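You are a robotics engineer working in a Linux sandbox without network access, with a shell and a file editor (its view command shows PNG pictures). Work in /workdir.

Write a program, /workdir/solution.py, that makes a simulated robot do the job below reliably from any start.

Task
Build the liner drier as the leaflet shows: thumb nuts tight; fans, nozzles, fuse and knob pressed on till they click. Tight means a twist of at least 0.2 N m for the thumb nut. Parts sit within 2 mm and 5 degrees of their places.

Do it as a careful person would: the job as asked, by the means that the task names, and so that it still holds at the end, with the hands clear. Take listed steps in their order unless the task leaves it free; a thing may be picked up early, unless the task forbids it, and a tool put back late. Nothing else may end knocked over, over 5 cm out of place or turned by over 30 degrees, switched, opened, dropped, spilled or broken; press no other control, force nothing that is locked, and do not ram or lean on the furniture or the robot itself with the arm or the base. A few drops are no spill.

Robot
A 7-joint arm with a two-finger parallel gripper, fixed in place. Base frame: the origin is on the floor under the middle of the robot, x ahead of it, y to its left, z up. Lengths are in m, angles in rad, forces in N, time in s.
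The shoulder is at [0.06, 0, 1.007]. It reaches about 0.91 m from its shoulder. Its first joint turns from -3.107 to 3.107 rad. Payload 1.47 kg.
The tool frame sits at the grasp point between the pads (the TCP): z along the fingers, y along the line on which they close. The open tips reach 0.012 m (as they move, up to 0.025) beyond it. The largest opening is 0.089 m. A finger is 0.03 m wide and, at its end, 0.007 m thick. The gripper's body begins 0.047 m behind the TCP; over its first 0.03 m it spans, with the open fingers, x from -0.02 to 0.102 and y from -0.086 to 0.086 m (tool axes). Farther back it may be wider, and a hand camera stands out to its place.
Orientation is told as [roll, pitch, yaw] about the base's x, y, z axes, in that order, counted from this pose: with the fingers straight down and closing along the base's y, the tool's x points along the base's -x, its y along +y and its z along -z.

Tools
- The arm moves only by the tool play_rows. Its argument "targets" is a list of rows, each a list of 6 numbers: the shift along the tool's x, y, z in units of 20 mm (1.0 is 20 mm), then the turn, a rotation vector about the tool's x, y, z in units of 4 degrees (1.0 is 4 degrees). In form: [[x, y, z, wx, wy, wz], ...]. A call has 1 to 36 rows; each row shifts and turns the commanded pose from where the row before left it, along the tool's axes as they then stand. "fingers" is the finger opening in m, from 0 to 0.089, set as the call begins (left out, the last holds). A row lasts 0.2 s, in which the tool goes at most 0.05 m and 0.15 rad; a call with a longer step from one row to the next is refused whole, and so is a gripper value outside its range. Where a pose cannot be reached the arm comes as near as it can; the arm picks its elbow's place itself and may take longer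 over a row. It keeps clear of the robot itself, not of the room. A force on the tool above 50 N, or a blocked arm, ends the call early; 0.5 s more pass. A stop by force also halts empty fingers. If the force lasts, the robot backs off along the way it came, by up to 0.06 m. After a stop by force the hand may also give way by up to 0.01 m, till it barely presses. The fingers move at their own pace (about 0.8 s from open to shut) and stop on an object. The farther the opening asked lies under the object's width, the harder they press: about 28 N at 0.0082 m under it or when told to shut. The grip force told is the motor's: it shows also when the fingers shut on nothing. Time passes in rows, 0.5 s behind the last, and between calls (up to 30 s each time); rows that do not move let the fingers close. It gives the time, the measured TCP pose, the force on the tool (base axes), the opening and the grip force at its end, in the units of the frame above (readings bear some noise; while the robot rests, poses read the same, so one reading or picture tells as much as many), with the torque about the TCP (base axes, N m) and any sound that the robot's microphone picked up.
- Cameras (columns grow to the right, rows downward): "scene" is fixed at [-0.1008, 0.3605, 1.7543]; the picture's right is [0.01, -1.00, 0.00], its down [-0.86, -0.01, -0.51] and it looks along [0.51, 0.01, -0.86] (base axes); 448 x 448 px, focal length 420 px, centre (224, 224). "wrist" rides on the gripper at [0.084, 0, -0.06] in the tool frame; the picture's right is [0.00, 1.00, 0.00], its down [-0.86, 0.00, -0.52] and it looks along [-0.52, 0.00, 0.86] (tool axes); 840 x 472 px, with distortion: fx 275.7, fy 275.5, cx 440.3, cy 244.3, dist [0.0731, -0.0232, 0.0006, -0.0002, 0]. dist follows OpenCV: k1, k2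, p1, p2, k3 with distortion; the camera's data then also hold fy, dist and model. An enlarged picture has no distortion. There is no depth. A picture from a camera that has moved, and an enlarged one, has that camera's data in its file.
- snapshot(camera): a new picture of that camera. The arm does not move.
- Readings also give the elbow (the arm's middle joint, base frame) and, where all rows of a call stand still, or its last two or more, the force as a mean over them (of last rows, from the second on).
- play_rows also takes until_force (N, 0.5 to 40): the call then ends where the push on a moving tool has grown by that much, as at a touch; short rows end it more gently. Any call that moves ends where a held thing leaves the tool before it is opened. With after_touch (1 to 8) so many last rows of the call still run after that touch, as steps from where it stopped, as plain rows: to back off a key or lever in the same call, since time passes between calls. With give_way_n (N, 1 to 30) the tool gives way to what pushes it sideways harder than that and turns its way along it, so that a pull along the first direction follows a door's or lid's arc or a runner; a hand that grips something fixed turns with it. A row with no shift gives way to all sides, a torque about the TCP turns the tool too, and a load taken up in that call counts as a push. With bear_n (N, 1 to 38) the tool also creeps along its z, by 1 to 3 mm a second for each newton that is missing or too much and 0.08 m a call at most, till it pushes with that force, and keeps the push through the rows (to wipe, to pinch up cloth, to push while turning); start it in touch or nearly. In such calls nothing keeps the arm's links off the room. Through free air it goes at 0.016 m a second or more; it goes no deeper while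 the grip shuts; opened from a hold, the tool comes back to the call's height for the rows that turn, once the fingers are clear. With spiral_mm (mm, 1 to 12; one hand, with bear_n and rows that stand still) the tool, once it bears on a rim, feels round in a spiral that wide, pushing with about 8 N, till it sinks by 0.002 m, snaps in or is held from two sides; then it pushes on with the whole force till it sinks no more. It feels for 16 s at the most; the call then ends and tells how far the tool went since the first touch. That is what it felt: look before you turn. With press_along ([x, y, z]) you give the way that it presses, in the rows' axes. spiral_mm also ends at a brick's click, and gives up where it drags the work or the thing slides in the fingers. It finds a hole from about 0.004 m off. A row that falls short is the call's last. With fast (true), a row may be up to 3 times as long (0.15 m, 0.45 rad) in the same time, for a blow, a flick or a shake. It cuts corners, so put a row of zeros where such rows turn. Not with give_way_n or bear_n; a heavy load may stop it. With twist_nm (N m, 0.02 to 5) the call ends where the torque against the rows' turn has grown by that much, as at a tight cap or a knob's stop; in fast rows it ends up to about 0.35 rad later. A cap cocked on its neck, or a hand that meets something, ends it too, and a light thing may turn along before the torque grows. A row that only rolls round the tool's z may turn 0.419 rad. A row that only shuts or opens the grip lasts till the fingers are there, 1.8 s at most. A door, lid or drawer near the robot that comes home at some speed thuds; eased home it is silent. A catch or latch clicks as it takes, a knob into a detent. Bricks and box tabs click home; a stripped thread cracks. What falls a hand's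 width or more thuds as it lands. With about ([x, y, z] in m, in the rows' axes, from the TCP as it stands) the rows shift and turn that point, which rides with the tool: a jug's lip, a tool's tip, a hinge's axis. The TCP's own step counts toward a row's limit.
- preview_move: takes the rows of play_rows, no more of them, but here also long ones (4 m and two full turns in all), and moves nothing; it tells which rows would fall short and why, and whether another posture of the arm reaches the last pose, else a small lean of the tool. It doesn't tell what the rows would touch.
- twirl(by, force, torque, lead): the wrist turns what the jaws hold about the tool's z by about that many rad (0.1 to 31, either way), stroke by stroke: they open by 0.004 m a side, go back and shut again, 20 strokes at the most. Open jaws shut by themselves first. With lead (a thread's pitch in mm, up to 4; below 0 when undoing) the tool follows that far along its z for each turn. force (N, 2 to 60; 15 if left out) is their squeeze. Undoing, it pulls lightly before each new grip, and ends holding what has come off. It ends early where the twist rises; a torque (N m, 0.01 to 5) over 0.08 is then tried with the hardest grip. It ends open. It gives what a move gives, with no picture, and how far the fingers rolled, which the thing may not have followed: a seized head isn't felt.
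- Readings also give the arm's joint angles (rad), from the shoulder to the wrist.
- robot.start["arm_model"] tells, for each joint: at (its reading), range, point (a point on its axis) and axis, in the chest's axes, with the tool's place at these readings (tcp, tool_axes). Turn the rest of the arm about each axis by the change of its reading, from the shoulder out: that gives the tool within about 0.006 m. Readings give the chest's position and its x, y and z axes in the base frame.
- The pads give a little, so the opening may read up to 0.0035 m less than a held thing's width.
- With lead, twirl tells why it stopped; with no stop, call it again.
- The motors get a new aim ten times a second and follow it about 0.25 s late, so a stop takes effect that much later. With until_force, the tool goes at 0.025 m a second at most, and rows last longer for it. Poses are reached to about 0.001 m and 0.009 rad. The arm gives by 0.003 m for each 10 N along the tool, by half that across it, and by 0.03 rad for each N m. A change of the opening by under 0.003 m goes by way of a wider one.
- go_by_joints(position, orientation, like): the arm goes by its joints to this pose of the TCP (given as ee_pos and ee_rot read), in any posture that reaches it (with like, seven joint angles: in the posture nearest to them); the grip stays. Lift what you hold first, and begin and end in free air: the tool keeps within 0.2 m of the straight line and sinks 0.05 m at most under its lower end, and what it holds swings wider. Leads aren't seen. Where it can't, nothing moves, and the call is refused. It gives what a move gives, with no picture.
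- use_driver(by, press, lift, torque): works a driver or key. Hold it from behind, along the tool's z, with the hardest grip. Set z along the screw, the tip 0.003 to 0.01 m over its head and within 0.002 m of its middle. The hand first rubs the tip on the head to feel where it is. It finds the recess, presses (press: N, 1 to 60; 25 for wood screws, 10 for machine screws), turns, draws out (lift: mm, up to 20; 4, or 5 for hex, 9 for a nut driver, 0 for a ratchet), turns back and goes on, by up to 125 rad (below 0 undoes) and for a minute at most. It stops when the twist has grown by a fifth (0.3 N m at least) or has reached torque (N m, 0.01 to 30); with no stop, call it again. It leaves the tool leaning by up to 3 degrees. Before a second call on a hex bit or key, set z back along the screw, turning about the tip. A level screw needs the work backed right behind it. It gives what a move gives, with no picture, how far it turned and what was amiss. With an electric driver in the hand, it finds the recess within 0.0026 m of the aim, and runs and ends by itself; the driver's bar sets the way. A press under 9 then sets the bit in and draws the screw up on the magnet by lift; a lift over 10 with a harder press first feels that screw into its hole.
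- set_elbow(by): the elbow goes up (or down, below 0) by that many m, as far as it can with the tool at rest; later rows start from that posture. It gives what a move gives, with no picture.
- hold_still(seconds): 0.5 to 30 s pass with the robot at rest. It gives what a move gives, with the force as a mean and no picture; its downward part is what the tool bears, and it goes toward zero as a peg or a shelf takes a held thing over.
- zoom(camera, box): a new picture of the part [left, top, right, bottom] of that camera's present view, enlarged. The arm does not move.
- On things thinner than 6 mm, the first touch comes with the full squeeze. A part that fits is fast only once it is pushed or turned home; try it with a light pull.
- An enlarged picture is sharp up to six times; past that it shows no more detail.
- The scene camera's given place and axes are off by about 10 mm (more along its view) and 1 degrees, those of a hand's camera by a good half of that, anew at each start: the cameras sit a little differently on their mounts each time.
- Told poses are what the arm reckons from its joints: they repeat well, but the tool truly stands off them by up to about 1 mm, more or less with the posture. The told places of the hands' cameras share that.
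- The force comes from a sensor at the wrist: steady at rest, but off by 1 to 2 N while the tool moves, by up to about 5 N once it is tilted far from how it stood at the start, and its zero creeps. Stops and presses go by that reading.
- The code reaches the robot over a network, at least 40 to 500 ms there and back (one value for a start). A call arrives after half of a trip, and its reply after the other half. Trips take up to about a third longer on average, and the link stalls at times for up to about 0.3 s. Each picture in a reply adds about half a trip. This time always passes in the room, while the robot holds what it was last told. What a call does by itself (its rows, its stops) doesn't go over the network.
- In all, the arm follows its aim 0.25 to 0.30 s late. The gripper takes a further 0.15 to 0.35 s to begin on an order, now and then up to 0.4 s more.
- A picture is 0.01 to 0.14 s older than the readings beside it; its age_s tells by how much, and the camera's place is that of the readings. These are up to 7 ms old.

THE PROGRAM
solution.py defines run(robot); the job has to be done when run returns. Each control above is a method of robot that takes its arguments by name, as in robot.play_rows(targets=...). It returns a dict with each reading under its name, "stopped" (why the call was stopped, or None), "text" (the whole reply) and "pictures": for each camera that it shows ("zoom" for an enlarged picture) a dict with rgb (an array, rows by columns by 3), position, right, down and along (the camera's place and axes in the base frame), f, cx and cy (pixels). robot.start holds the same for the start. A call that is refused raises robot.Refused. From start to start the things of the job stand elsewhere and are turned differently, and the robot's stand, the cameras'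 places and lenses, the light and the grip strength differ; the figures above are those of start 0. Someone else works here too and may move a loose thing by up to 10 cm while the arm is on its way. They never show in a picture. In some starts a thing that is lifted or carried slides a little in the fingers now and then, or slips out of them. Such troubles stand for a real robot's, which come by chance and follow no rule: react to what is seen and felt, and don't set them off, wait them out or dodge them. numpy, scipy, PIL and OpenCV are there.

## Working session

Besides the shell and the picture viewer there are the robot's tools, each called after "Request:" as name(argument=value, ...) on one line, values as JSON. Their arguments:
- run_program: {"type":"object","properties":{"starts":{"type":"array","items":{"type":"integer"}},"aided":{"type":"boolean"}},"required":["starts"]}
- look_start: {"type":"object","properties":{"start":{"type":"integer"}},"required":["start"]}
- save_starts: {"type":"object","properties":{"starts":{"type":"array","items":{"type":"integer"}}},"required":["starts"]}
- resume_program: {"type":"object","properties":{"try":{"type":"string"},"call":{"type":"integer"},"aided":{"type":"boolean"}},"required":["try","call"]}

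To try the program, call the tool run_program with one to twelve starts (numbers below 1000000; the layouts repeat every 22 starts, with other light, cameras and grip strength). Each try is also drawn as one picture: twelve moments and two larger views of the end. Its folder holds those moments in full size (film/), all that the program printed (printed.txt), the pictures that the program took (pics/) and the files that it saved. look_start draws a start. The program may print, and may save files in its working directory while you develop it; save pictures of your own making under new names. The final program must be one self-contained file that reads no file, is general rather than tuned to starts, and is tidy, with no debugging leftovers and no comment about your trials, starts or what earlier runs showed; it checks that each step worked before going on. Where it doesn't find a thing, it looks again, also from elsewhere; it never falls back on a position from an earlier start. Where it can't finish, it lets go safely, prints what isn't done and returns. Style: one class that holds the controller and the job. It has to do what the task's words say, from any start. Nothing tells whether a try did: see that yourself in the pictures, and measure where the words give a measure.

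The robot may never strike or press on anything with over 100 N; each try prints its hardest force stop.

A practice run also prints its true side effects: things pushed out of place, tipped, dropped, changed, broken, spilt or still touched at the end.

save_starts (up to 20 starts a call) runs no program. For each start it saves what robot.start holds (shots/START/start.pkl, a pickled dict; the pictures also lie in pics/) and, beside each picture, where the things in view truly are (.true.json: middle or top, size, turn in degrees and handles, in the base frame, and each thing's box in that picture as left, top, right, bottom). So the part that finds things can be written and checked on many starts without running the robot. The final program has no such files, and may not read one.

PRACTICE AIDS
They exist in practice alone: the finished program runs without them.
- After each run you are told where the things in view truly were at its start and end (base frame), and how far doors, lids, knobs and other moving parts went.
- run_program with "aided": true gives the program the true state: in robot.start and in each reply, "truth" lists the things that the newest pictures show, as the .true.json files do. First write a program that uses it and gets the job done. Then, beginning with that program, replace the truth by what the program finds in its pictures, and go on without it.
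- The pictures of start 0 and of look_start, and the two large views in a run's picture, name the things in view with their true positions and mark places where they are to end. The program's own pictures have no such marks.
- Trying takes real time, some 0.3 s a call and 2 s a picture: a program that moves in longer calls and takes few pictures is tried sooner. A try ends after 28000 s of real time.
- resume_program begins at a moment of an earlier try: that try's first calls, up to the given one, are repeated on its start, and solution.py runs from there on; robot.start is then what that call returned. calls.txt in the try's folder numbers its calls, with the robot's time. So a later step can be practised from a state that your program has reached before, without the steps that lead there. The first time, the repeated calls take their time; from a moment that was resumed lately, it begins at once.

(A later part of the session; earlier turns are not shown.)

```bash
cd /workdir && cat src/d_arm.py src/e_map.py src/g_plan.py
```

```text
# ---------------------------------------------------------------- the arm

SHOULDER = np.array([0.06, 0, 1.007])
UPPER_ARM, FOREARM, FOREARM_BEND, WRIST_OFFSET, HAND_LENGTH = 0.2977, 0.3511, 0.2225, 0.076, 0.247
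DOWN = np.diag([-1.0, 1, -1])
OUTWARD = np.diag([1.0, -1, -1])
ROLL_LIMIT = 2.65


def bearing(points):
    return np.arctan2(points[..., 1], points[..., 0] - SHOULDER[0])


def arm_terms(tool):
    """A tool pose as seen along the arm: bearing, radius, height, lean (two numbers) and roll. With no roll
    the camera faces away from the robot; joint 7 ends shortly before it faces the robot."""
    origin = tool[:3, 3]
    local = turn(-Z * bearing(origin)) @ tool[:3, :3]
    lean = swing(-Z, local[:, 2])
    side, joint = lean.T @ local[:, 0], posture(tool[None]).roll[0]
    return np.r_[bearing(origin), np.hypot(*(origin - SHOULDER)[:2]), origin[2], turn_of(lean)[:2],
                 joint + wrap(np.arctan2(side[1], side[0]) - joint)]


def tool_from(terms):
    angle, radius, height, lean_x, lean_y, roll = terms
    return pose(heading(angle) * radius + [SHOULDER[0], 0, height],
                turn(Z * angle) @ turn([lean_x, lean_y, 0]) @ turn(Z * roll) @ OUTWARD)


def posture(tools):
    """How the arm would stand, elbow up, for a stack of tool poses: its elbow and wrist, the length it has to
    spare, and the angles of joints 5, 6 and 7."""
    origin, fingers, camera_side = tools[:, :3, 3], tools[:, :3, 2], tools[:, :3, 0]
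    neck = origin - HAND_LENGTH * fingers
    forearm = unit(neck - SHOULDER) + 0.3 * Z
    for _ in range(6):
        offset = unit(forearm - fingers * np.sum(forearm * fingers, axis=1, keepdims=True))
        wrist = neck - WRIST_OFFSET * offset
        span, way = norm(wrist - SHOULDER, axis=1, keepdims=True), unit(wrist - SHOULDER)
        level = unit(np.cross(way, Z))
        along = np.clip((UPPER_ARM ** 2 - FOREARM ** 2 + span ** 2) / (2 * span), -UPPER_ARM, UPPER_ARM)
        elbow = SHOULDER + way * along + np.cross(level, way) * np.sqrt(UPPER_ARM ** 2 - along ** 2)
        link = unit(wrist - elbow)
        forearm = link * np.cos(FOREARM_BEND) - np.cross(level, link) * np.sin(FOREARM_BEND)
    hinge = np.cross(offset, fingers)
    return Record(elbow=elbow, wrist=wrist, span=span[:, 0], spare=UPPER_ARM + FOREARM - span[:, 0],
                  twist=angle_between(hinge, -level), bend=angle_between(forearm, fingers),
                  roll=np.arctan2(np.sum(hinge * camera_side, axis=1), np.sum(offset * camera_side, axis=1)))


def elbow_up_joints(tool):
    """Roughly the joint angles of the posture that posture() describes."""
    arm = posture(tool[None])
    elbow, wrist = arm.elbow[0] - SHOULDER, arm.wrist[0] - SHOULDER
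    around = np.arctan2(wrist[1], wrist[0])
    return [around, np.arctan2(elbow @ heading(around), elbow[2]) - 0.177, 0.0,
            angle_between(elbow, wrist - elbow) + 0.4, 0.0, arm.bend[0], -arm_terms(tool)[5]]


def within_reach(tool):
    """The pose, drawn in toward the robot as far as the arm needs."""
    for _ in range(60):
        if posture(tool[None]).spare[0] > 0.004:
            break
        tool = shifted(tool, -0.004 * heading(bearing(tool[:3, 3])))
    return tool


# ---------------------------------------------------------------- the height map of the bench

CELL, MAP_CORNER, MAP_SIZE = 0.002, np.array([-0.8, -0.5]), (900, 480)


def ticks(start, end, spacing):
    return np.linspace(start, end, int(np.ceil(norm(np.subtract(end, start)) / spacing)) + 1)


def skin(solids, spacing):
    """Points spread over the outside of solids. Turned ones are taken as closed at both ends."""
    clouds = []
    for solid in solids:
        if solid.profile is None:
            for axis in range(3):
                spans = [(a, b) if i == axis else ticks(a, b, spacing) for i, (a, b) in enumerate(zip(solid.low, solid.high))]
                clouds.append(np.stack(np.meshgrid(*spans), axis=-1).reshape(-1, 3))
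        else:
            corners = np.vstack([[0, solid.low[2]], solid.profile[:solid.profile[:, 1].argmax() + 1], [0, solid.high[2]]])
            for radius, height in np.vstack([ticks(a, b, spacing) for a, b in zip(corners, corners[1:])]):
                clouds.append(heading(ticks(0, 2 * np.pi, spacing / max(radius, 1e-6))) * radius + Z * height + solid.at)
    return np.vstack(clouds)


def skin_of(form, spacing):
    if spacing not in form.skins:
        form.skins[spacing] = skin(form.whole, spacing)
    return form.skins[spacing]


def cells_of(bench, points):
    flat = (points[..., :2] - bench[:2, 3]) @ bench[:2, :2]
    index = np.clip(np.rint((flat - MAP_CORNER) / CELL).astype(int), 0, np.subtract(MAP_SIZE, 1))
    return index[..., 0], index[..., 1]


def raised(heights, bench, bodies):
    """The height map with these (shape, pose) bodies added."""
    heights = heights.copy()
    for form, place in bodies:
        points = carry(place, skin_of(form, 0.7 * CELL))
        np.maximum.at(heights, cells_of(bench, points), points[:, 2].astype(np.float32))
    return heights


def widened(heights, margin):
    size = 2 * int(round(margin / CELL)) + 1
    return cv2.dilate(heights, cv2.getStructuringElement(cv2.MORPH_ELLIPSE, (size, size)))


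def headroom(heights, bench, tools, points):
    """For each of a stack of poses, how far the lowest of the points that it carries stays over the map."""
    local = inv(bench) @ tools
    local[:, :2, 3] -= MAP_CORNER - CELL / 2
    local[:, :2] /= CELL
    local[:, 2, 3] += bench[2, 3]
    x, y, z = (local[:, :3].astype(np.float32) @ np.c_[points, np.ones(len(points))].T.astype(np.float32)).transpose(1, 0, 2)
    under = heights[np.clip(x.astype(int), 0, MAP_SIZE[0] - 1), np.clip(y.astype(int), 0, MAP_SIZE[1] - 1)]
    return (z - under).min(axis=1)


def survey_site(views, guess):
    """The bench's frame with two height maps: the floor that parts lie on, and all that is fixed."""
    flat = (0.02, 0.02, 1e-5, 1e-4, 1e-4, 1)
    starts = level_guesses(views, guess, (-0.1, 0.1), (-0.1, 0.1), TABLE.edges[TABLE.edges[:, 2] < 0.2 * MM][::2],
                           rad(np.arange(-8, 8.1, 0.5)), 3, 0.004)
    bench = max((fit(TABLE, start, views, (8, 4, 2, 1), flat) for start in starts + [guess]), key=lambda r: r.share).pose
    bench = pose([*bench[:2, 3], guess[2, 3]], turn(Z * np.arctan2(bench[1, 0], bench[0, 0])))
    x, y = np.meshgrid(*[corner + np.arange(size) * CELL for corner, size in zip(MAP_CORNER, MAP_SIZE)], indexing="ij")
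    floor = np.where((x > TABLE_CORNER[0]) & (y > TABLE_CORNER[1]), bench[2, 3], bench[2, 3] - 0.1).astype(np.float32)
    low = [(TABLE, bench)]
    for side in (-0.5 * BOARD_SPACING, 0.5 * BOARD_SPACING):
        starts = level_guesses(views, bench, (side - 0.12, side + 0.12), (-0.12, 0.12), rectangle((-124.5, 124.5), (-134.5, 134.5), 8)[::2],
                               rad(np.arange(-10, 10.1, 1)), 1, 0.004)
        low += [(BOARD, fit(BOARD, start, views, (4, 2, 1), flat).pose) for start in starts]
    tall = [(form, fit(form, bench @ place, views, (12, 8, 4, 2, 1), flat).pose) for form, place in (LEAFLET, POLISHER)]
    floor = raised(floor, bench, low)
    fixed = raised(floor, bench, tall)
    for solid in BACK_ROW.solids:
        within = (x >= solid.low[0]) & (x <= solid.high[0]) & (y >= solid.low[1]) & (y <= solid.high[1])
        fixed[within] = np.maximum(fixed[within], bench[2, 3] + solid.high[2])
    return Record(bench=bench, bare_floor=floor, bare_fixed=fixed, tall=tall)


def stand_base(site, base):
    """Adds the base to the site's maps. The floor is kept twice, with its steps drawn in and drawn out a little."""
    floor = raised(site.bare_floor, site.bench, [(SLAB, base)])
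    site.floor, site.brim = -widened(-floor, 0.004), widened(floor, 0.004)
    site.base, site.fixed = base, raised(site.bare_fixed, site.bench, [(BASE, base)])


# ---------------------------------------------------------------- planning grips and paths

def band(width, low, high, half_length=0.0, frame=np.eye(4)):
    """Two faces (mm) that the fingers may close on along the frame's y; on a round part they are mere lines."""
    xs = ticks(-half_length, half_length, 3)
    face = np.array([(x, width / 2, z) for x in xs for z in np.arange(low + 0.25, high, 0.5)])
    across = np.arange(0, max(half_length - 5, 16), 3 if half_length < 20 else 8)
    tips = np.array([(x, 0, z) for x in np.r_[-across[:0:-1], across] for z in np.arange(low - 1.5, high + 6, 1 if high - low < 13 else 3)])
    return Record(width=width * MM, faces=carry(frame, np.array([face, face * [1, -1, 1]]) * MM), tips=carry(frame, tips * MM),
                  axes=frame[:3, :3], share=0.5 / min(len(xs), 4), enough=min(high - low, 18))


BANDS = {"motor": [band(28, 0, 37)], "fan": [band(42, 0, 11)], "duct": [band(54, 24, 66)], "clamp bar": [band(21.7, 0, 8.65, 71)],
         "thumb nut": [band(26, 0, 12)], "knob": [band(26, 0, 12)], "fuse": [band(18, 16, 29)],
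         "heater barrel": [band(54, 9, 36)], "nozzle": [band(54, 9, 24)],
         "filter": [band(12, 18, 42, 35), band(70, 12, 42, 4.5, pose(axes=turn(Z * np.pi / 2))), band(42, 0, 12, 35, inv(FILTER_FLAT))]}
FINGER_GAP, HOVER, CAMERA = 0.0045, 0.05, np.array([0.084, 0, -0.06])


@lru_cache(maxsize=None)
def hand_points(width, opening):
    """Points on the finger tips, on the rest of the fingers and on the hand, as they shut from opening to width."""
    opened = finger_blocks(opening)
    return skin(opened[:2] + finger_blocks(width)[:2], 0.006), skin(opened[2:], 0.008), skin(hand_blocks(opening), 0.014)


def grips(kind, faces, axes):
    """The sound ways to close on a band with the tool's axes so: tool poses in the part's frame, their costs and
    the opening that they need."""
    across, along, depth = np.moveaxis((faces.faces - faces.tips[:, None, None]) @ axes * [1, 1, -1] / MM, -1, 0)
    touch = np.clip(depth / 3, 0, 1) * np.clip((15 - np.abs(across)) / 3, 0, 1) * (depth < 32) + 1e-9
    extent = touch.sum(axis=2).min(axis=1) * faces.share
    aside, middle = (np.average(value, axis=2, weights=touch).mean(axis=1) for value in (across, along))
    origins = faces.tips + np.outer(middle * MM, axes[:, 1]) - axes[:, 2] * tip_reach(faces.width)
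    costs = 2 * (1 - np.minimum(extent / faces.enough, 1)) ** 2 + 0.3 * (aside / 15) ** 2
    costs += 0.3 * (1 - np.minimum((depth * touch).max(axis=(1, 2)) / 26, 1)) + (0 if kind.round else 20 * np.abs(faces.tips[:, 0]))
    origins, costs = origins[extent > 3], costs[extent > 3]
    points = (skin_of(kind.form, 0.005) - origins[:, None]) @ axes
    between = (np.abs(points[..., 0]) < 0.018) & (points[..., 2] < tip_reach(faces.width) + 0.002)
    needed = 2 * (np.abs(points[..., 1]) * between).max(axis=1)
    opening = round(max(np.median(needed) if len(needed) else 0, faces.width) + 2 * FINGER_GAP, 3)
    sound = (needed < opening - FINGER_GAP) & (opening < 0.089)
    for solid in hand_blocks(faces.width):
        sound &= ~np.all((points > solid.low - 0.007) & (points < solid.high + 0.007), axis=2).any(axis=1)
    return np.array([pose(origin, axes) for origin in origins[sound]]), costs[sound], opening


def alike(kind, place):
    """All the poses in which the part would lie just the same."""
    if kind.round:
        place = place @ pose(axes=turn(Z * np.arctan2(place[2, 1], place[2, 0])))
    spins = [pose(axes=turn(Z * angle)) for angle in rad(np.arange(0, 360, 10 if kind.round else 180))]
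    flips = [np.eye(4), pose(Z * kind.form.high[2], OUTWARD)][:1 + kind.two_sided]
    return np.array([place @ flip @ spin for flip in flips for spin in spins])


def obstacles(site, bodies):
    """The height map of the site with these bodies on it, bare and widened by four margins."""
    heights = raised(site.fixed, site.bench, bodies)
    snug, near = widened(heights, 0.002), widened(heights, 0.006)
    roomy = widened(near, 0.008)
    return Record(bench=site.bench, bare=heights, snug=snug, near=near, roomy=roomy, wide=widened(widened(roomy, 0.016), 0.016))


def lean_cost(fingers):
    lean = angle_between(fingers, -Z)
    return np.where(lean < rad(66), 0.5 * lean + lean ** 2, np.inf)


def arm_strain(maps, tools):
    """How awkward each of the tool poses is for the arm; infinite where it can't be taken."""
    arm = posture(tools)
    links = np.stack([arm.elbow + (arm.wrist - arm.elbow) * share for share in (0, 0.3, 0.6, 0.8, 1)], axis=1)
    able = (links[..., 2] - maps.wide[cells_of(maps.bench, links)]).min(axis=1) > 0.06
    able &= (arm.spare > 0.004) & (arm.span > 0.25) & (np.abs(arm.roll) < ROLL_LIMIT) & (arm.twist < 1.3) & (arm.bend > 0.15)
    able &= norm(tools[:, :2, 3] - SHOULDER[:2], axis=1) > 0.2
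    cost = 0.02 * arm.roll ** 2 + 0.3 * arm.twist ** 2 + np.maximum(0.5 - arm.bend, 0) + 15 * np.maximum(0.03 - arm.spare, 0)
    return np.where(able, cost, np.inf)


def strain(maps, tools, width, opening):
    """How hard it is to bring the hand to each of the tool poses and take it away again; infinite where it can't be done."""
    tips, fingers, hand = hand_points(width, opening)
    sight = ticks(CAMERA - Z * HOVER, Z * 0.015, 0.008)[:-3]

    def over(heights, points, least, penalty=np.inf, back=0.0):
        return lambda stack: np.where(headroom(heights, maps.bench, stack, points - Z * back) > least, 0, penalty)

    cost = np.zeros(len(tools))
    for test in (over(maps.snug, tips, 0.0013), lambda stack: arm_strain(maps, stack), over(maps.near, hand, 0.005),
                 over(maps.snug, fingers, 0.003), over(maps.snug, tips, 0.0013, back=0.02), over(maps.near, hand, 0.005, back=HOVER),
                 lambda stack: 0.3 * (arm_strain(maps, pose(Z * HOVER) @ stack) + arm_strain(maps, stack @ pose(-Z * HOVER))),
                 over(maps.near, tips, 0.0013, 0.3), over(maps.near, fingers, 0.003, 0.3), over(maps.roomy, hand, 0.012, 0.4),
                 over(maps.bare, sight, 0, 0.4)):
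        left = np.isfinite(cost)
        if left.any():
            cost[left] += test(tools[left])
    return cost


def goal_costs(goals, fingers):
    """What each goal costs by itself and by the lean of the fingers, which are given in the part's frame."""
    fingers = goals.poses[:, :3, :3] @ fingers
    lean = angle_between(fingers, -Z)
    return goals.costs + lean_cost(fingers) + np.where(lean <= goals.steepest, 2 * lean * goals.final, np.inf)


def best_goals(maps, goals, poses, width):
    """The cost and pose of the best goal for each of these grips, which all have the same axes."""
    costs = goal_costs(goals, poses[0, :3, 2])
    order = np.argsort(costs)[:max(min(np.isfinite(costs).sum(), 150), 1)]
    tools = (goals.poses[order, None] @ poses).reshape(-1, 4, 4)
    table = costs[order, None] + strain(maps, tools, width, round(width + 2 * FINGER_GAP, 3)).reshape(len(order), -1)
    return table.min(axis=0), goals.poses[order[table.argmin(axis=0)]]


def best_transfer(maps, kind, place, goals, loose):
    """The cheapest way to take a part from its place to one of the goals, or None. A loose grip may close on the
    part askew, and leaves it lying less exactly."""
    starts, options, best = alike(kind, place), [], Record(cost=np.inf)
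    skews = product((0, -12, 12, -24, 24), (0,) if kind.round else (0, -15, 15, -30, 30)) if loose else [(0, 0)]
    for faces, (tip, twist), pitch in product(BANDS[kind.name], skews, rad(np.arange(-180, 180, 10 if loose else 5))):
        axes = faces.axes @ turn(Z * rad(twist)) @ turn(X * rad(tip)) @ turn(Y * pitch) @ OUTWARD
        start_costs = lean_cost(starts[:, :3, :3] @ axes[:, 2]) + (abs(tip) + abs(twist)) / 20
        options.append((start_costs, goal_costs(goals, axes[:, 2]).min(), faces, axes))
    for start_costs, least, faces, axes in sorted(options, key=lambda option: option[0].min() + option[1]):
        able = start_costs + least < best.cost
        poses, costs, opening = grips(kind, faces, axes) if able.any() else ([], None, None)
        if len(poses):
            picks = strain(maps, (starts[able, None] @ poses).reshape(-1, 4, 4), faces.width, opening).reshape(able.sum(), -1)
            picks += start_costs[able, None] + costs
            order = np.argsort(picks.min(axis=0))
            for batch in np.array_split(order, len(order) // 12 + 1):
                if picks[:, batch[0]].min() + least < best.cost:
                    totals, ends = best_goals(maps, goals, poses[batch], faces.width)
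                    totals += picks[:, batch].min(axis=0)
                    i = totals.argmin()
                    if totals[i] < best.cost:
                        best = Record(cost=totals[i], grip=poses[batch[i]], width=faces.width, opening=opening, goal=ends[i],
                                      start=starts[able][picks[:, batch[i]].argmin()], final=goals.final, loose=loose)
    return best if np.isfinite(best.cost) else None


def free_spots(site, maps, count):
    """Points on level stretches of the bench with room round them, well within the arm's reach."""
    x, y = np.meshgrid(*[corner + np.arange(size) * CELL for corner, size in zip(MAP_CORNER, MAP_SIZE)], indexing="ij")
    points = carry(site.bench, np.dstack([x, y, site.bare_floor - site.bench[2, 3]]))
    level = widened(site.bare_floor, 0.036) + widened(-site.bare_floor, 0.036) < 0.001
    room = ndimage.distance_transform_edt((maps.bare < site.bare_floor + 0.002) & (site.bare_floor > BENCH_TOP - 0.01)) * CELL
    radius = norm(points[..., :2] - SHOULDER[:2], axis=-1)
    score = np.where(level & (y < 0.15) & (room > 0.04), np.minimum(room, 0.11), -1) - 0.4 * np.maximum(np.abs(radius - 0.5) - 0.1, 0)
    spots = []
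    while len(spots) < count and score.max() > 0:
        spots.append(points[np.unravel_index(score.argmax(), score.shape)])
        score[norm(points - spots[-1], axis=-1) < 0.08] = -1
    return spots


def spot_goals(site, maps, kind, spots, attitudes):
    """Goals at these spots, for a part that is put down in one of the attitudes at any yaw. A part on its side is
    best left with its axis across the arm's line, and one that is to stand is best not let go aslant."""
    poses, costs = [pose(Z * 9)], [np.inf]
    for attitude in attitudes:
        points = (skin_of(kind.form, 0.008) - kind.form.middle) @ attitude.T
        lying = abs(attitude[2, 2]) < 0.7
        for spot, yaw in product(spots, rad(np.arange(0, 360, 15))):
            spin, outward = turn(Z * (yaw + bearing(spot))), heading(bearing(spot))
            if np.all(maps.near[cells_of(site.bench, points @ spin.T + spot)] < spot[2] + 0.001):
                axes = spin @ attitude
                poses.append(pose(spot - Z * points[:, 2].min() - axes @ kind.form.middle, axes))
                costs.append(2 * (axes[:, 2] @ outward) ** 2 if lying else 3 * norm(axes[:2, 2]))
    return Record(poses=np.array(poses), costs=np.array(costs), steepest=np.pi, final=False)


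def stages(site, maps, kind, place, seat):
    """The sets of goals for a part, the best first, each with whether a loose grip will do: its seat; upright at a
    free spot; the same, though let go aslant; on its side across the arm's line; and as it lies now."""
    yield Record(poses=alike(kind, seat), costs=0.0, steepest=rad(4 if kind is NUT else 22), final=True), False
    spots = free_spots(site, maps, 3)
    yield spot_goals(site, maps, kind, spots, [np.eye(3)]), False
    slants = [turn(axis * rad(angle)) for axis in (X, Y) for angle in (-30, -15, 15, 30) if kind.form.high[2] < 0.02]
    yield spot_goals(site, maps, kind, spots, [np.eye(3)] + slants), True
    if kind is not BAR:
        side = turn(X * np.pi / 2)
        sides = [squared(kind, pose(axes=side @ turn(Z * spin)))[:3, :3] for spin in rad(np.arange(0, 360, 10 if kind.round else 180))]
        yield spot_goals(site, maps, kind, spots, sides), True
    if place[2, 2] < -0.7:
        yield spot_goals(site, maps, kind, spots, [OUTWARD]), True


def route(maps, start, goal, points):
    """Tool poses that lead from one pose to another, with the points that the tool carries well over everything."""
    first, change = arm_terms(start), arm_terms(goal) - arm_terms(start)
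    change[0] = wrap(change[0])
    length = norm([change[0] * max(first[1], first[1] + change[1]), change[1], change[2]])
    terms = first + np.outer(ticks(0, 1, 1 / (1 + max(length / 0.04, (abs(change[0] + change[5]) + norm(change[3:5])) / 0.12))), change)
    heights = np.maximum(maps.wide, BENCH_TOP + 0.075)
    for _ in range(3):
        path = np.array([within_reach(tool_from(row)) for row in terms])
        needed = ndimage.maximum_filter1d(terms[:, 2] + 0.02 - headroom(heights, maps.bench, path, points), 3)
        needed = np.maximum(needed, terms[:, 2])
        terms[:, 2] = np.minimum(np.maximum.accumulate(needed), np.maximum.accumulate(needed[::-1])[::-1])
    path = [within_reach(tool_from(row)) for row in terms]
    return [path[0], *path, path[-1], goal]
```

```bash
cd /workdir && cat src/f_find.py hooks.py hooks2.py opts.py
```

```text
# ---------------------------------------------------------------- finding things

def hues(rgb):
    """Red and blue against green, as logarithms."""
    light = np.log(rgb.astype(np.float32) + 6)
    return np.stack([light[..., 0] - light[..., 1], light[..., 2] - light[..., 1]], axis=-1)


def cast_of(rgb):
    """The hue that grey things have in this picture."""
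    return np.median(hues(cv2.blur(rgb, (3, 3))).reshape(-1, 2), axis=0)


def grid_on(frame, x_range, y_range, cell):
    x, y = np.meshgrid(np.arange(*x_range, cell), np.arange(*y_range, cell))
    return carry(frame, np.dstack([x, y, np.zeros_like(x)]))


def find_bench(view):
    """The frame midway between the two parts boards (x toward the beige one, y toward the back), and how well
    the view's colours bear that out."""
    tint = hues(cv2.blur(view.rgb, (3, 3))) - cast_of(view.rgb)
    boards = np.dstack([norm(tint - hue, axis=-1) < 0.06 for hue in ((-0.2, -0.11), (0.05, -0.14))]).astype(np.float32)
    cell, best = 0.01, (-1, None)
    gap = int(round(BOARD_SPACING / cell))
    for yaw in rad(np.arange(0, 360, 2)):
        frame = pose([0.4, 0.2, BENCH_TOP + BOARD_THICKNESS], turn(Z * yaw))
        grid = grid_on(frame, (-1, 1), (-0.7, 0.7), cell)
        cover = cv2.blur(sample(boards, project(view, grid)[0]), (25, 27))
        score = cover[:, :-gap, 0] + cover[:, gap:, 1]
        row, column = np.unravel_index(score.argmax(), score.shape)
        if score[row, column] > best[0]:
            middle = (grid[row, column] + grid[row, column + gap]) / 2
            best = score[row, column], pose(middle - Z * BOARD_THICKNESS, frame[:3, :3])
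    return best[1], best[0] / 2


def level_edges(views, frame, x_range, y_range, cell):
    """The views' edges as they would lie in the frame's plane: one layer for each of twelve directions."""
    grid = grid_on(frame, x_range, y_range, cell / 2)
    angles = np.arange(12) * np.pi / 12
    total, count = np.zeros((12, *grid[::2, ::2].shape[:2]), np.float32), np.zeros(grid[::2, ::2].shape[:2], np.float32)
    for view in views:
        pixels = project(view, grid)[0]
        shown = inside(view, pixels, 8)
        if shown[::2, ::2].any():
            x, y, wide, high = cv2.boundingRect(shown[::2, ::2].astype(np.uint8))
            fine, coarse = np.s_[2 * y:2 * (y + high), 2 * x:2 * (x + wide)], np.s_[y:y + high, x:x + wide]
            tensor = gradients(Record(rgb=sample(view.rgb, pixels[fine]), layers={}), 1)
            for layer, angle in zip(total, angles):
                strength = np.maximum(edge_strength(tensor, np.float32(np.cos(angle)), np.float32(np.sin(angle))), 0)
                worth = strength ** 2 / (strength ** 2 + 0.03 ** 2) * shown[fine]
                layer[coarse] += cv2.dilate(worth, np.ones((3, 3)))[::2, ::2]
            count += shown[::2, ::2]
    return total / np.maximum(count, 1)


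def level_guesses(views, frame, x_range, y_range, edges, yaws, most, cell=0.002):
    """The likeliest poses on the frame's plane of a shape with these edges, which all lie at one height."""
    pad = int(norm(edges[:, :2], axis=1).max() / cell) + 2
    border = np.array([-pad, pad]) * cell
    layers = level_edges(views, shifted(frame, Z * edges[:, 2].mean()), x_range + border, y_range + border, cell)
    high, wide = np.subtract(layers.shape[1:], 2 * pad)
    scores = np.zeros((len(yaws), high, wide), np.float32)
    for score, yaw in zip(scores, yaws):
        cells = np.rint(edges[:, :3] @ turn(Z * yaw).T / cell).astype(int) + pad
        ways = np.rint((np.arctan2(edges[:, 4], edges[:, 3]) + yaw) / np.pi * 12 + 6).astype(int) % 12
        for (x, y, _), way in zip(cells, ways):
            score += layers[way, y:y + high, x:x + wide]
    best = scores.max(axis=0) / len(edges)
    rows, columns = np.nonzero((best == cv2.dilate(best, np.ones((13, 13)))) & (best > 0.2))
    order = np.argsort(-best[rows, columns])[:most]
    return [frame @ pose([x_range[0] + x * cell, y_range[0] + y * cell, 0], turn(Z * yaws[scores[:, y, x].argmax()]))
            for y, x in zip(rows[order], columns[order])]


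def showing(views, place, most):
    """The views that show this place, those with it nearest to their middle first."""
    offsets = [np.abs(project(view, place[:3, 3])[0] / view.rgb.shape[1::-1] - 0.5).max() for view in views]
    return [views[i] for i in np.argsort(offsets)[:most] if offsets[i] < 0.5]


def find_base(views, bench):
    top = rectangle((-145, 145), (-80, 80), 0)[::2]
    guesses = level_guesses(views, shifted(bench, Z * BASE_HEIGHT), (-0.35, 0.35), (-0.2, 0.2), top, rad(np.arange(0, 180, 2)), 3, 0.004)
    fits = [fit(BASE, place @ pose(axes=turn(Z * flip)), [view], (6, 3, 1.5, 0.8, 0.5))
            for place in guesses for flip in (0, np.pi) for view in showing(views, place, 1)]
    return max(fits, key=lambda result: result.share, default=None)


def camera_error(views, base):
    """How the hand camera truly sits against where it is told to be, and the base's pose: the two that make
    all the views of the base agree. Also gives the number of views that do."""
    def misfit(x):
        place = nudged(base, x[6:])
        gaps = [(p[:3, 3] - place[:3, 3], turn_of(p @ inv(place)))
                for p in (told @ nudged(error, x[:6]) @ local for told, local in seen)]
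        level = (place[2, 3] - BENCH_TOP - BASE_HEIGHT) / 0.001
        return np.r_[(np.array(gaps).reshape(-1, 2, 3) / [[0.0004], [0.002]]).ravel(), x[:6] / 0.02, level]

    error = np.eye(4)
    for spreads in ((8, 4, 2, 1, 0.5), (4, 2, 1, 0.5), (1, 0.5, 0.25)):
        fits = [fit(BASE, base, [view], spreads) for view in views]
        seen = [(view.told, inv(view.camera) @ result.pose) for view, result in zip(views, fits) if result.share > 0.52]
        step = least_squares(misfit, np.zeros(12), loss="soft_l1", x_scale=1e-3).x
        error, base = nudged(error, step[:6]), nudged(base, step[6:])
        for view in views:
            view.camera = view.told @ error
    return Record(error=error, base=base, views=len(seen), fun=misfit(np.zeros(12)), shares=[f.share for f in fits])


def paint(view, colour):
    """Tells for each pixel whether it has this colour."""
    if colour not in view.layers:
        rgb = cv2.blur(view.rgb, (3, 3))
        if colour == "black":
            view.layers[colour] = rgb.max(axis=2) < 0.48 * np.percentile(rgb.max(axis=2), 80)
        else:
            tint = hues(rgb) - view.cast
            length = norm(tint, axis=-1)
            view.layers[colour] = (length > 0.33) & (tint @ heading(rad(HUE_ANGLES[colour]))[:2] > 0.94 * length)
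    return view.layers[colour]


def colour_match(kind, place, views, screens=()):
    """How well (0 to 1) the views have the part's colour where it should show."""
    points, normals, hits = carry(place, kind.patches[:, :3]), kind.patches[:, 6:] @ place[:3, :3].T, [[True] * 3]
    for view in views if len(points) else ():
        eye, pixels = view.camera[:3, 3], project(view, points)[0]
        shown = inside(view, pixels) & (np.sum(normals * unit(eye - points), axis=1) > 0.4)
        shown &= ~hidden(points + 0.5 * MM * normals, eye, [(kind.form, place), *view.screens, *screens])
        hits.append(paint(view, kind.colour)[tuple(np.rint(pixels[shown]).astype(int).T[::-1])])
    return min(np.concatenate(hits).mean() / 0.65, 1)


def tilts(angles, spacing):
    """Turns that lean the z axis by these angles (degrees), all the way round."""
    return [turn(heading(way) * angle) for angle in rad(angles)
            for way in np.linspace(0, 2 * np.pi, max(int(round(2 * np.pi * np.sin(angle) / rad(spacing))), 1), endpoint=False)]


def rested(site, form, place):
    """The pose, raised or lowered till the shape rests on the floor under it."""
    return shifted(place, -Z * headroom(site.floor, site.bench, place[None], skin_of(form, 0.004))[0])


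def squared(kind, place):
    """The nearest pose in which the part stands square on one of its faces, or lies on its side."""
    up = place[2, :3]
    if kind.round and abs(up[2]) < 0.7:
        sag = NOZZLE_SAG if kind is NOZZLE else 0
        up = unit(up * [1, 1, 0]) * np.cos(sag) - Z * np.sin(sag)
    else:
        up = np.sign(up) * (np.abs(up) == np.abs(up).max())
    axes = swing(place[:3, :3] @ up, Z) @ place[:3, :3] if up @ place[2, :3] < 1 - 1e-12 else place[:3, :3]
    return pose(carry(place, kind.form.middle) - axes @ kind.form.middle, axes)


def best_fit(site, kind, guesses, views, screens=(), coarse=4):
    """The best that comes of fitting the part from each of the guessed poses. One that rests square is preferred."""
    def worth(result):
        over, under = (headroom(heights, site.bench, result.pose[None], skin_of(kind.form, 0.004))[0] for heights in (site.brim, site.floor))
        return result.share * np.clip(1.15 - max(over, -under) / 0.015, 0, 1) * (0.85 if result.pose[2, 2] < -0.5 else 1)

    finest = max(np.min([project(view, guesses[0][:3, 3])[1] / view.f for view in views]) / MM * 0.7, 0.2 * len(views))
    spreads, results = np.geomspace(coarse, finest, 5), [Record(pose=place) for place in guesses]
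    for stage, keep in ((spreads[:2], 6), (spreads[1:4], 2), (spreads[3:], 1)):
        results = [fit(kind.form, r.pose, views, stage, (0.01,) * 3 + (0.5,) * 3, screens) for r in results]
        results = sorted(results, key=worth, reverse=True)[:keep]
    free = results[0]
    square = fit(kind.form, rested(site, kind.form, squared(kind, free.pose)), views, spreads[1:], (0.01, 0.01, 1e-4, 1e-3, 1e-3, 0.5), screens)
    best = square if square.share > 0.88 * worth(free) else free
    colour = colour_match(kind, best.pose, views, screens)
    return Record(kind=kind, pose=best.pose, share=worth(best) * colour, square=best is square, colour=colour)


def colour_spots(kind, views, height):
    """Where the views show patches of the part's colour and size, taken to lie at this height."""
    spots = []
    for view in views if kind.colour else ():
        mask = cv2.morphologyEx(paint(view, kind.colour).astype(np.uint8), cv2.MORPH_CLOSE, np.ones((5, 5)))
        _, _, stats, centres = cv2.connectedComponentsWithStats(mask)
        for (x, y, wide, high, area), centre in zip(stats[1:], centres[1:]):
            spot = on_plane(view, centre, height)
            radius = kind.form.radius * view.f / project(view, spot)[1]
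            whole = inside(view, np.array([[x, y], [x + wide, y + high]]), 1).all()
            if whole and area > 0.03 * radius ** 2 and max(wide, high) < 2.4 * radius:
                spots.append(spot)
    return spots


def tumbled(site, kind, pivot, spot, view):
    """Guesses at a part in all the attitudes that it can rest in, each with its pivot on the sight line to the spot."""
    attitudes = tilts([0, 18, 36], 20) + tilts([90 + np.degrees(NOZZLE_SAG) * (kind is NOZZLE)], 20) + tilts([180] * (not kind.two_sided and kind is not MOTOR and kind is not NOZZLE), 20)
    if not kind.round:
        flat = FILTER_FLAT[:3, :3] if kind is FILTER else np.eye(3)
        attitudes = [turn(Z * yaw) @ axes for yaw in rad(np.arange(0, 180, 12)) for axes in (flat, np.eye(3))[:1 + (kind is FILTER)]]
    guesses = []
    for axes in attitudes:
        height = carry(rested(site, kind.form, pose(spot - axes @ pivot, axes)), pivot)[2]
        guesses.append(pose(on_plane(view, project(view, spot)[0], height) - axes @ pivot, axes))
    return guesses


def find_parts(site, views, wanted, known, x_range, y_range):
    """Finds so many parts of each wanted kind, or fewer, in this area of the bench and apart from the known bodies."""
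    found, taken = [], raised(np.where(site.fixed > site.brim + 0.006, 2, 0).astype(np.float32), site.bench, known)

    def vacant(point):
        on_bench = np.all(carry(inv(site.bench), point)[:2] > TABLE_CORNER - 0.004)
        return on_bench and not taken[cells_of(site.bench, point)] and point[2] > site.floor[cells_of(site.bench, point)] - 0.005

    def lacking(kind):
        return wanted.get(kind.name, 0) - sum(part.kind is kind for part in found)

    def accept(parts, enough):
        for part in sorted(parts, key=lambda part: -part.share):
            if part.share > enough and lacking(part.kind) and vacant(carry(part.pose, part.kind.form.middle)):
                found.append(part)
                taken[:] = raised(taken, site.bench, [(part.kind.form, part.pose)])

    doubtful, screens = {}, known + [(SLAB, site.base)]
    for kind in filter(lacking, KINDS):
        yaws = [0] if kind.round else rad(np.arange(0, 180, 2))
        places = level_guesses(views, shifted(site.bench, Z * 0.004), x_range, y_range, kind.crown, yaws, 60)
        doubtful[kind.name] = parts = []
        for place in [place @ FILTER_FLAT if kind is FILTER else place for place in places]:
            near = showing(views, place @ pose(kind.form.middle), 3)
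            if near and lacking(kind) and len(parts) < kind.count + 4 and vacant(carry(place, kind.form.middle)):
                parts.append(best_fit(site, kind, [place], near, screens))
                accept(parts[-1:], 0.5)
    for kind in filter(lacking, KINDS):
        parts, tried = sorted(doubtful[kind.name], key=lambda part: -part.share), []
        spots = [(kind.form.middle, carry(part.pose, kind.form.middle)) for part in parts if 0.3 < part.share < 0.5]
        spots += [(kind.mark, spot) for spot in colour_spots(kind, views, site.bench[2, 3] + 0.004 + kind.mark[2])]
        for pivot, spot in spots if kind is not RING else ():
            near = showing(views, pose(spot), 3)
            if near and vacant(spot) and all(norm((spot - other)[:2]) > 0.015 for other in tried):
                tried.append(spot)
                parts.append(best_fit(site, kind, tumbled(site, kind, pivot, spot, near[0]), near, screens))
        accept(parts, 0.33)
    return found




# ======== DEV HOOKS
import pickle, time, os, sys
from PIL import Image
np.set_printoptions(precision=2, suppress=True, linewidth=200)
exec(open('/workdir/opts.py').read())
def mm(v): return (np.array(v) * 1000).round(2)
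_print = print
def print(*a):
    _print(*a); say('!!', *a)
class Proxy:
    def __init__(s, r, n=0): s.r, s.n, s.start, s.Refused = r, n, r.start, r.Refused
    def __getattr__(s, name):
        def call(**k):
            s.n += 1
            rep = getattr(s.r, name)(**k)
            if name not in ('zoom', 'snapshot'):
                extra = {a: b for a, b in rep.items() if a not in ('stopped', 'text', 'time_s', 'ee_pos', 'ee_rot', 'wrist_force', 'wrist_torque', 'grip_width', 'grasp_force', 'joint angles', 'elbow', 'chest position', 'chest axes', 'pictures', 'truth', 'mean force', *[a for a in rep if a.startswith('stopped in')], "joints allow a turn about the tool's z of")}
                opts = ' '.join('%s=%.3g' % (a, b) for a, b in k.items() if np.isscalar(b))
                loose = [l for l in rep['text'].split('\n') if l.split(':')[0] not in rep and not l.startswith('stopped') and l.strip()]
                key = name == 'twirl' or 'bear_n' in k or (extra and name != 'set_elbow') or rep['stopped'] or loose
                line = '#%d %s %s n%d p%s F%s w%.1f' % (s.n, name[:5], opts, len(k.get('targets', ())), mm(rep['ee_pos']).round(1), np.array(rep['wrist_force']), rep['grip_width'] * 1000)
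                if key: line += ' mF%s |%s|%s|%s' % (rep.get('mean force', ''), (rep['stopped'] or '').split('; the comm')[0].replace('stopped in ', '').replace('the force on the tool changed by as much as was asked', 'touch'), extra or '', loose or '')
                if key: say(line)
                FULL.write(line + ' t%.1f T%s q%s\n' % (rep['time_s'], np.array(rep['wrist_torque']), np.array(rep['joint angles']))); FULL.flush()
            return rep
        return call
LOG, FULL = open('log.txt', 'w'), open('full.txt', 'w')
def say(*a):
    import re
    t = re.sub(r'\[ +', '[', re.sub(r' +', ' ', ' '.join(map(str, a))))
    LOG.write(t + '\n'); LOG.flush(); FULL.write('   ' + t + '\n')
def rel(a, b):
    d = inv(a) @ b
    return '%s %s' % (mm(d[:3, 3]), np.degrees(turn_of(d)).round(1))
def wrap_method(name, before=None, after=None):
    f = getattr(Builder, name)
    def g(self, *a, **k):
        c = before(self, *a, **k) if before else None
        r = f(self, *a, **k)
        if after: after(self, r, c, *a, **k)
        return r
    setattr(Builder, name, g)
def overlay(self, view, bodies, tag):
    im = view.rgb.copy()
    for form, place in bodies:
        e = visible_edges(form, place, view)
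        for p in project(view, carry(place, e[:, :3]))[0]: cv2.circle(im, (int(p[0] * 16), int(p[1] * 16)), 20, (255, 0, 255), -1, cv2.LINE_AA, 4)
    Image.fromarray(im).save('o%04d_%s.jpg' % (self.robot.n, tag), quality=88)
exec(open('/workdir/hooks2.py').read())
KN = {k.name: k for k in KINDS}
def freeze(self, i):
    st = dict(tall=[p for f, p in self.site.tall], i=i, n=self.robot.n, lens=self.lens, mount=self.mount, correction=self.correction, cast=self.cast,
              site=(self.site.bench, self.site.bare_floor.astype(np.float16) * 0 if 0 else self.site.bare_floor, self.site.bare_fixed, self.site.base),
              loose=[(p.kind.name, p.pose) for p in self.loose], seated=[(p.kind.name, p.pose) for p in self.seated])
    import gzip
    pickle.dump(st, gzip.open('state%02d.pkl' % i, 'wb', 1))
def thaw(robot, path):
    import gzip
    st = pickle.load(gzip.open(path))
    robot.start = dict(robot.start, pictures=dict(wrist=st['lens']))
    if 'ee_pos' not in robot.start: robot.start.update(robot.r.hold_still(seconds=0.5), pictures=dict(wrist=st['lens'])); robot.n += 1
    b = Builder(robot); b.mount, b.correction, b.cast = st['mount'], st['correction'], st['cast']
    b.site = Record(bench=st['site'][0], bare_floor=st['site'][1], bare_fixed=st['site'][2]); stand_base(b.site, st['site'][3]); b.site.tall = [(f, p) for (f, _), p in zip((LEAFLET, POLISHER), st.get('tall', []))]
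    b.loose = [Record(kind=KN[k], pose=p, share=0) for k, p in st['loose']]; b.seated = [Record(kind=KN[k], pose=p) for k, p in st['seated']]
    b.remap(); robot.n += st['n']
    return b, st['i']
def _do_before(self, job):
    i = [j is job for j in STEPS].index(True)
    if i >= STOP: raise SystemExit_()
    freeze(self, i); say('=== step', i, job.kind.name, 'call', self.robot.n, 'cpu %.0f' % time.process_time())
class SystemExit_(BaseException): pass
wrap_method('do', _do_before)
def run(robot):
    robot = Proxy(robot)
    try:
        if RESUME:
            b, i = thaw(robot, RESUME)
            b.survey = lambda: None
            for j in STEPS[i:]: b.do(j)
        else:
            Builder(robot).build()
    except SystemExit_:
        pass
    say('end cpu %.0f' % time.process_time())
wrap_method('calibrate', None, lambda s, r, c, *a: say('cal', rel(np.eye(4), r.error), 'views', r.views, np.array(r.shares), 'base', mm(r.base[:3, 3]), r.base[2, :2] * 1000))
wrap_method('survey', None, lambda s, r, c: say('parts', [(p.kind.name[:4], round(float(p.share), 2)) for p in s.loose]))
wrap_method('plan', None, lambda s, p, c, job: say('plan %.2f' % p.cost, 'final' * p.final, 'loose' * p.loose, 'grip', mm(p.grip[:3, 3]).round(), np.degrees(turn_of(p.grip @ pose(axes=OUTWARD))).round(), 'r%.2f' % arm_terms(p.start @ p.grip)[1]))
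def _loc(s, r, c, part, views):
    say('locate', None if r is None else mm(r), 'share %.2f' % getattr(part, 'share', 0), rel(c, part.pose), 'tilt %.1f' % np.degrees(angle_between(part.pose[:3, 2], Z)))
    overlay(s, views[-1], [(part.kind.form, part.pose)], 'loc')
wrap_method('locate', lambda s, part, views: part.pose, _loc)
def _mg(s, r, c, view):
    say('grip share %.2f' % r.share, mm((r.pose - inv(c))[:3, 3]).round(1), np.degrees(turn_of(r.pose @ c)).round(1))
    overlay(s, view, [(s.held.kind.form, s.tool @ r.pose)], 'grip')
wrap_method('measure_grip', lambda s, view: s.held.grip, _mg)
def _mb(s, r, c, views):
    say('base share %.2f' % r.share, rel(s.site.base, r.pose))
    overlay(s, views[0], [(BASE, r.pose)], 'base')
wrap_method('measure_base', None, _mb)
wrap_method('line_up', None, lambda s, r, c, job, local: say('seat', rel(s.site.base @ local, r), 'tool at seat', mm((r @ s.held.grip)[:3, 3])))
_look = Builder.look
def _lk(s, pts):
    s.last_view = _look(s, pts); return s.last_view
Builder.look = _lk
def _ins(s, r, c, part):
    say('inspect share %.2f' % r[0].share, 'on base', mm((inv(r[1]) @ r[0].pose)[:3, 3]), 'tilt %.1f' % np.degrees(angle_between(r[0].pose[:3, 2], r[1][:3, 2])))
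    overlay(s, s.last_view, [(part.kind.form, r[0].pose)], 'insp')
wrap_method('inspect', None, _ins)

def _rv(s, r, c, *a):
    gone = [p.kind.name for p in c if not any(p is q for q in s.loose)]; new = [(p.kind.name, round(float(p.share), 2), mm(p.pose[:3, 3]).round().tolist(), round(np.degrees(angle_between(p.pose[:3, 2], Z)))) for p in s.loose if not any(p is q for q in c)]
    if c and (gone or new or any(s.missing().values())):
        say('review gone', gone, 'new', new, 'missing', [k for k, v in s.missing().items() if v])
        overlay(s, a[0][-1], s.bodies(), 'rev')
wrap_method('review', lambda s, *a: list(s.loose), _rv)
RESUME=None;STOP=99
```

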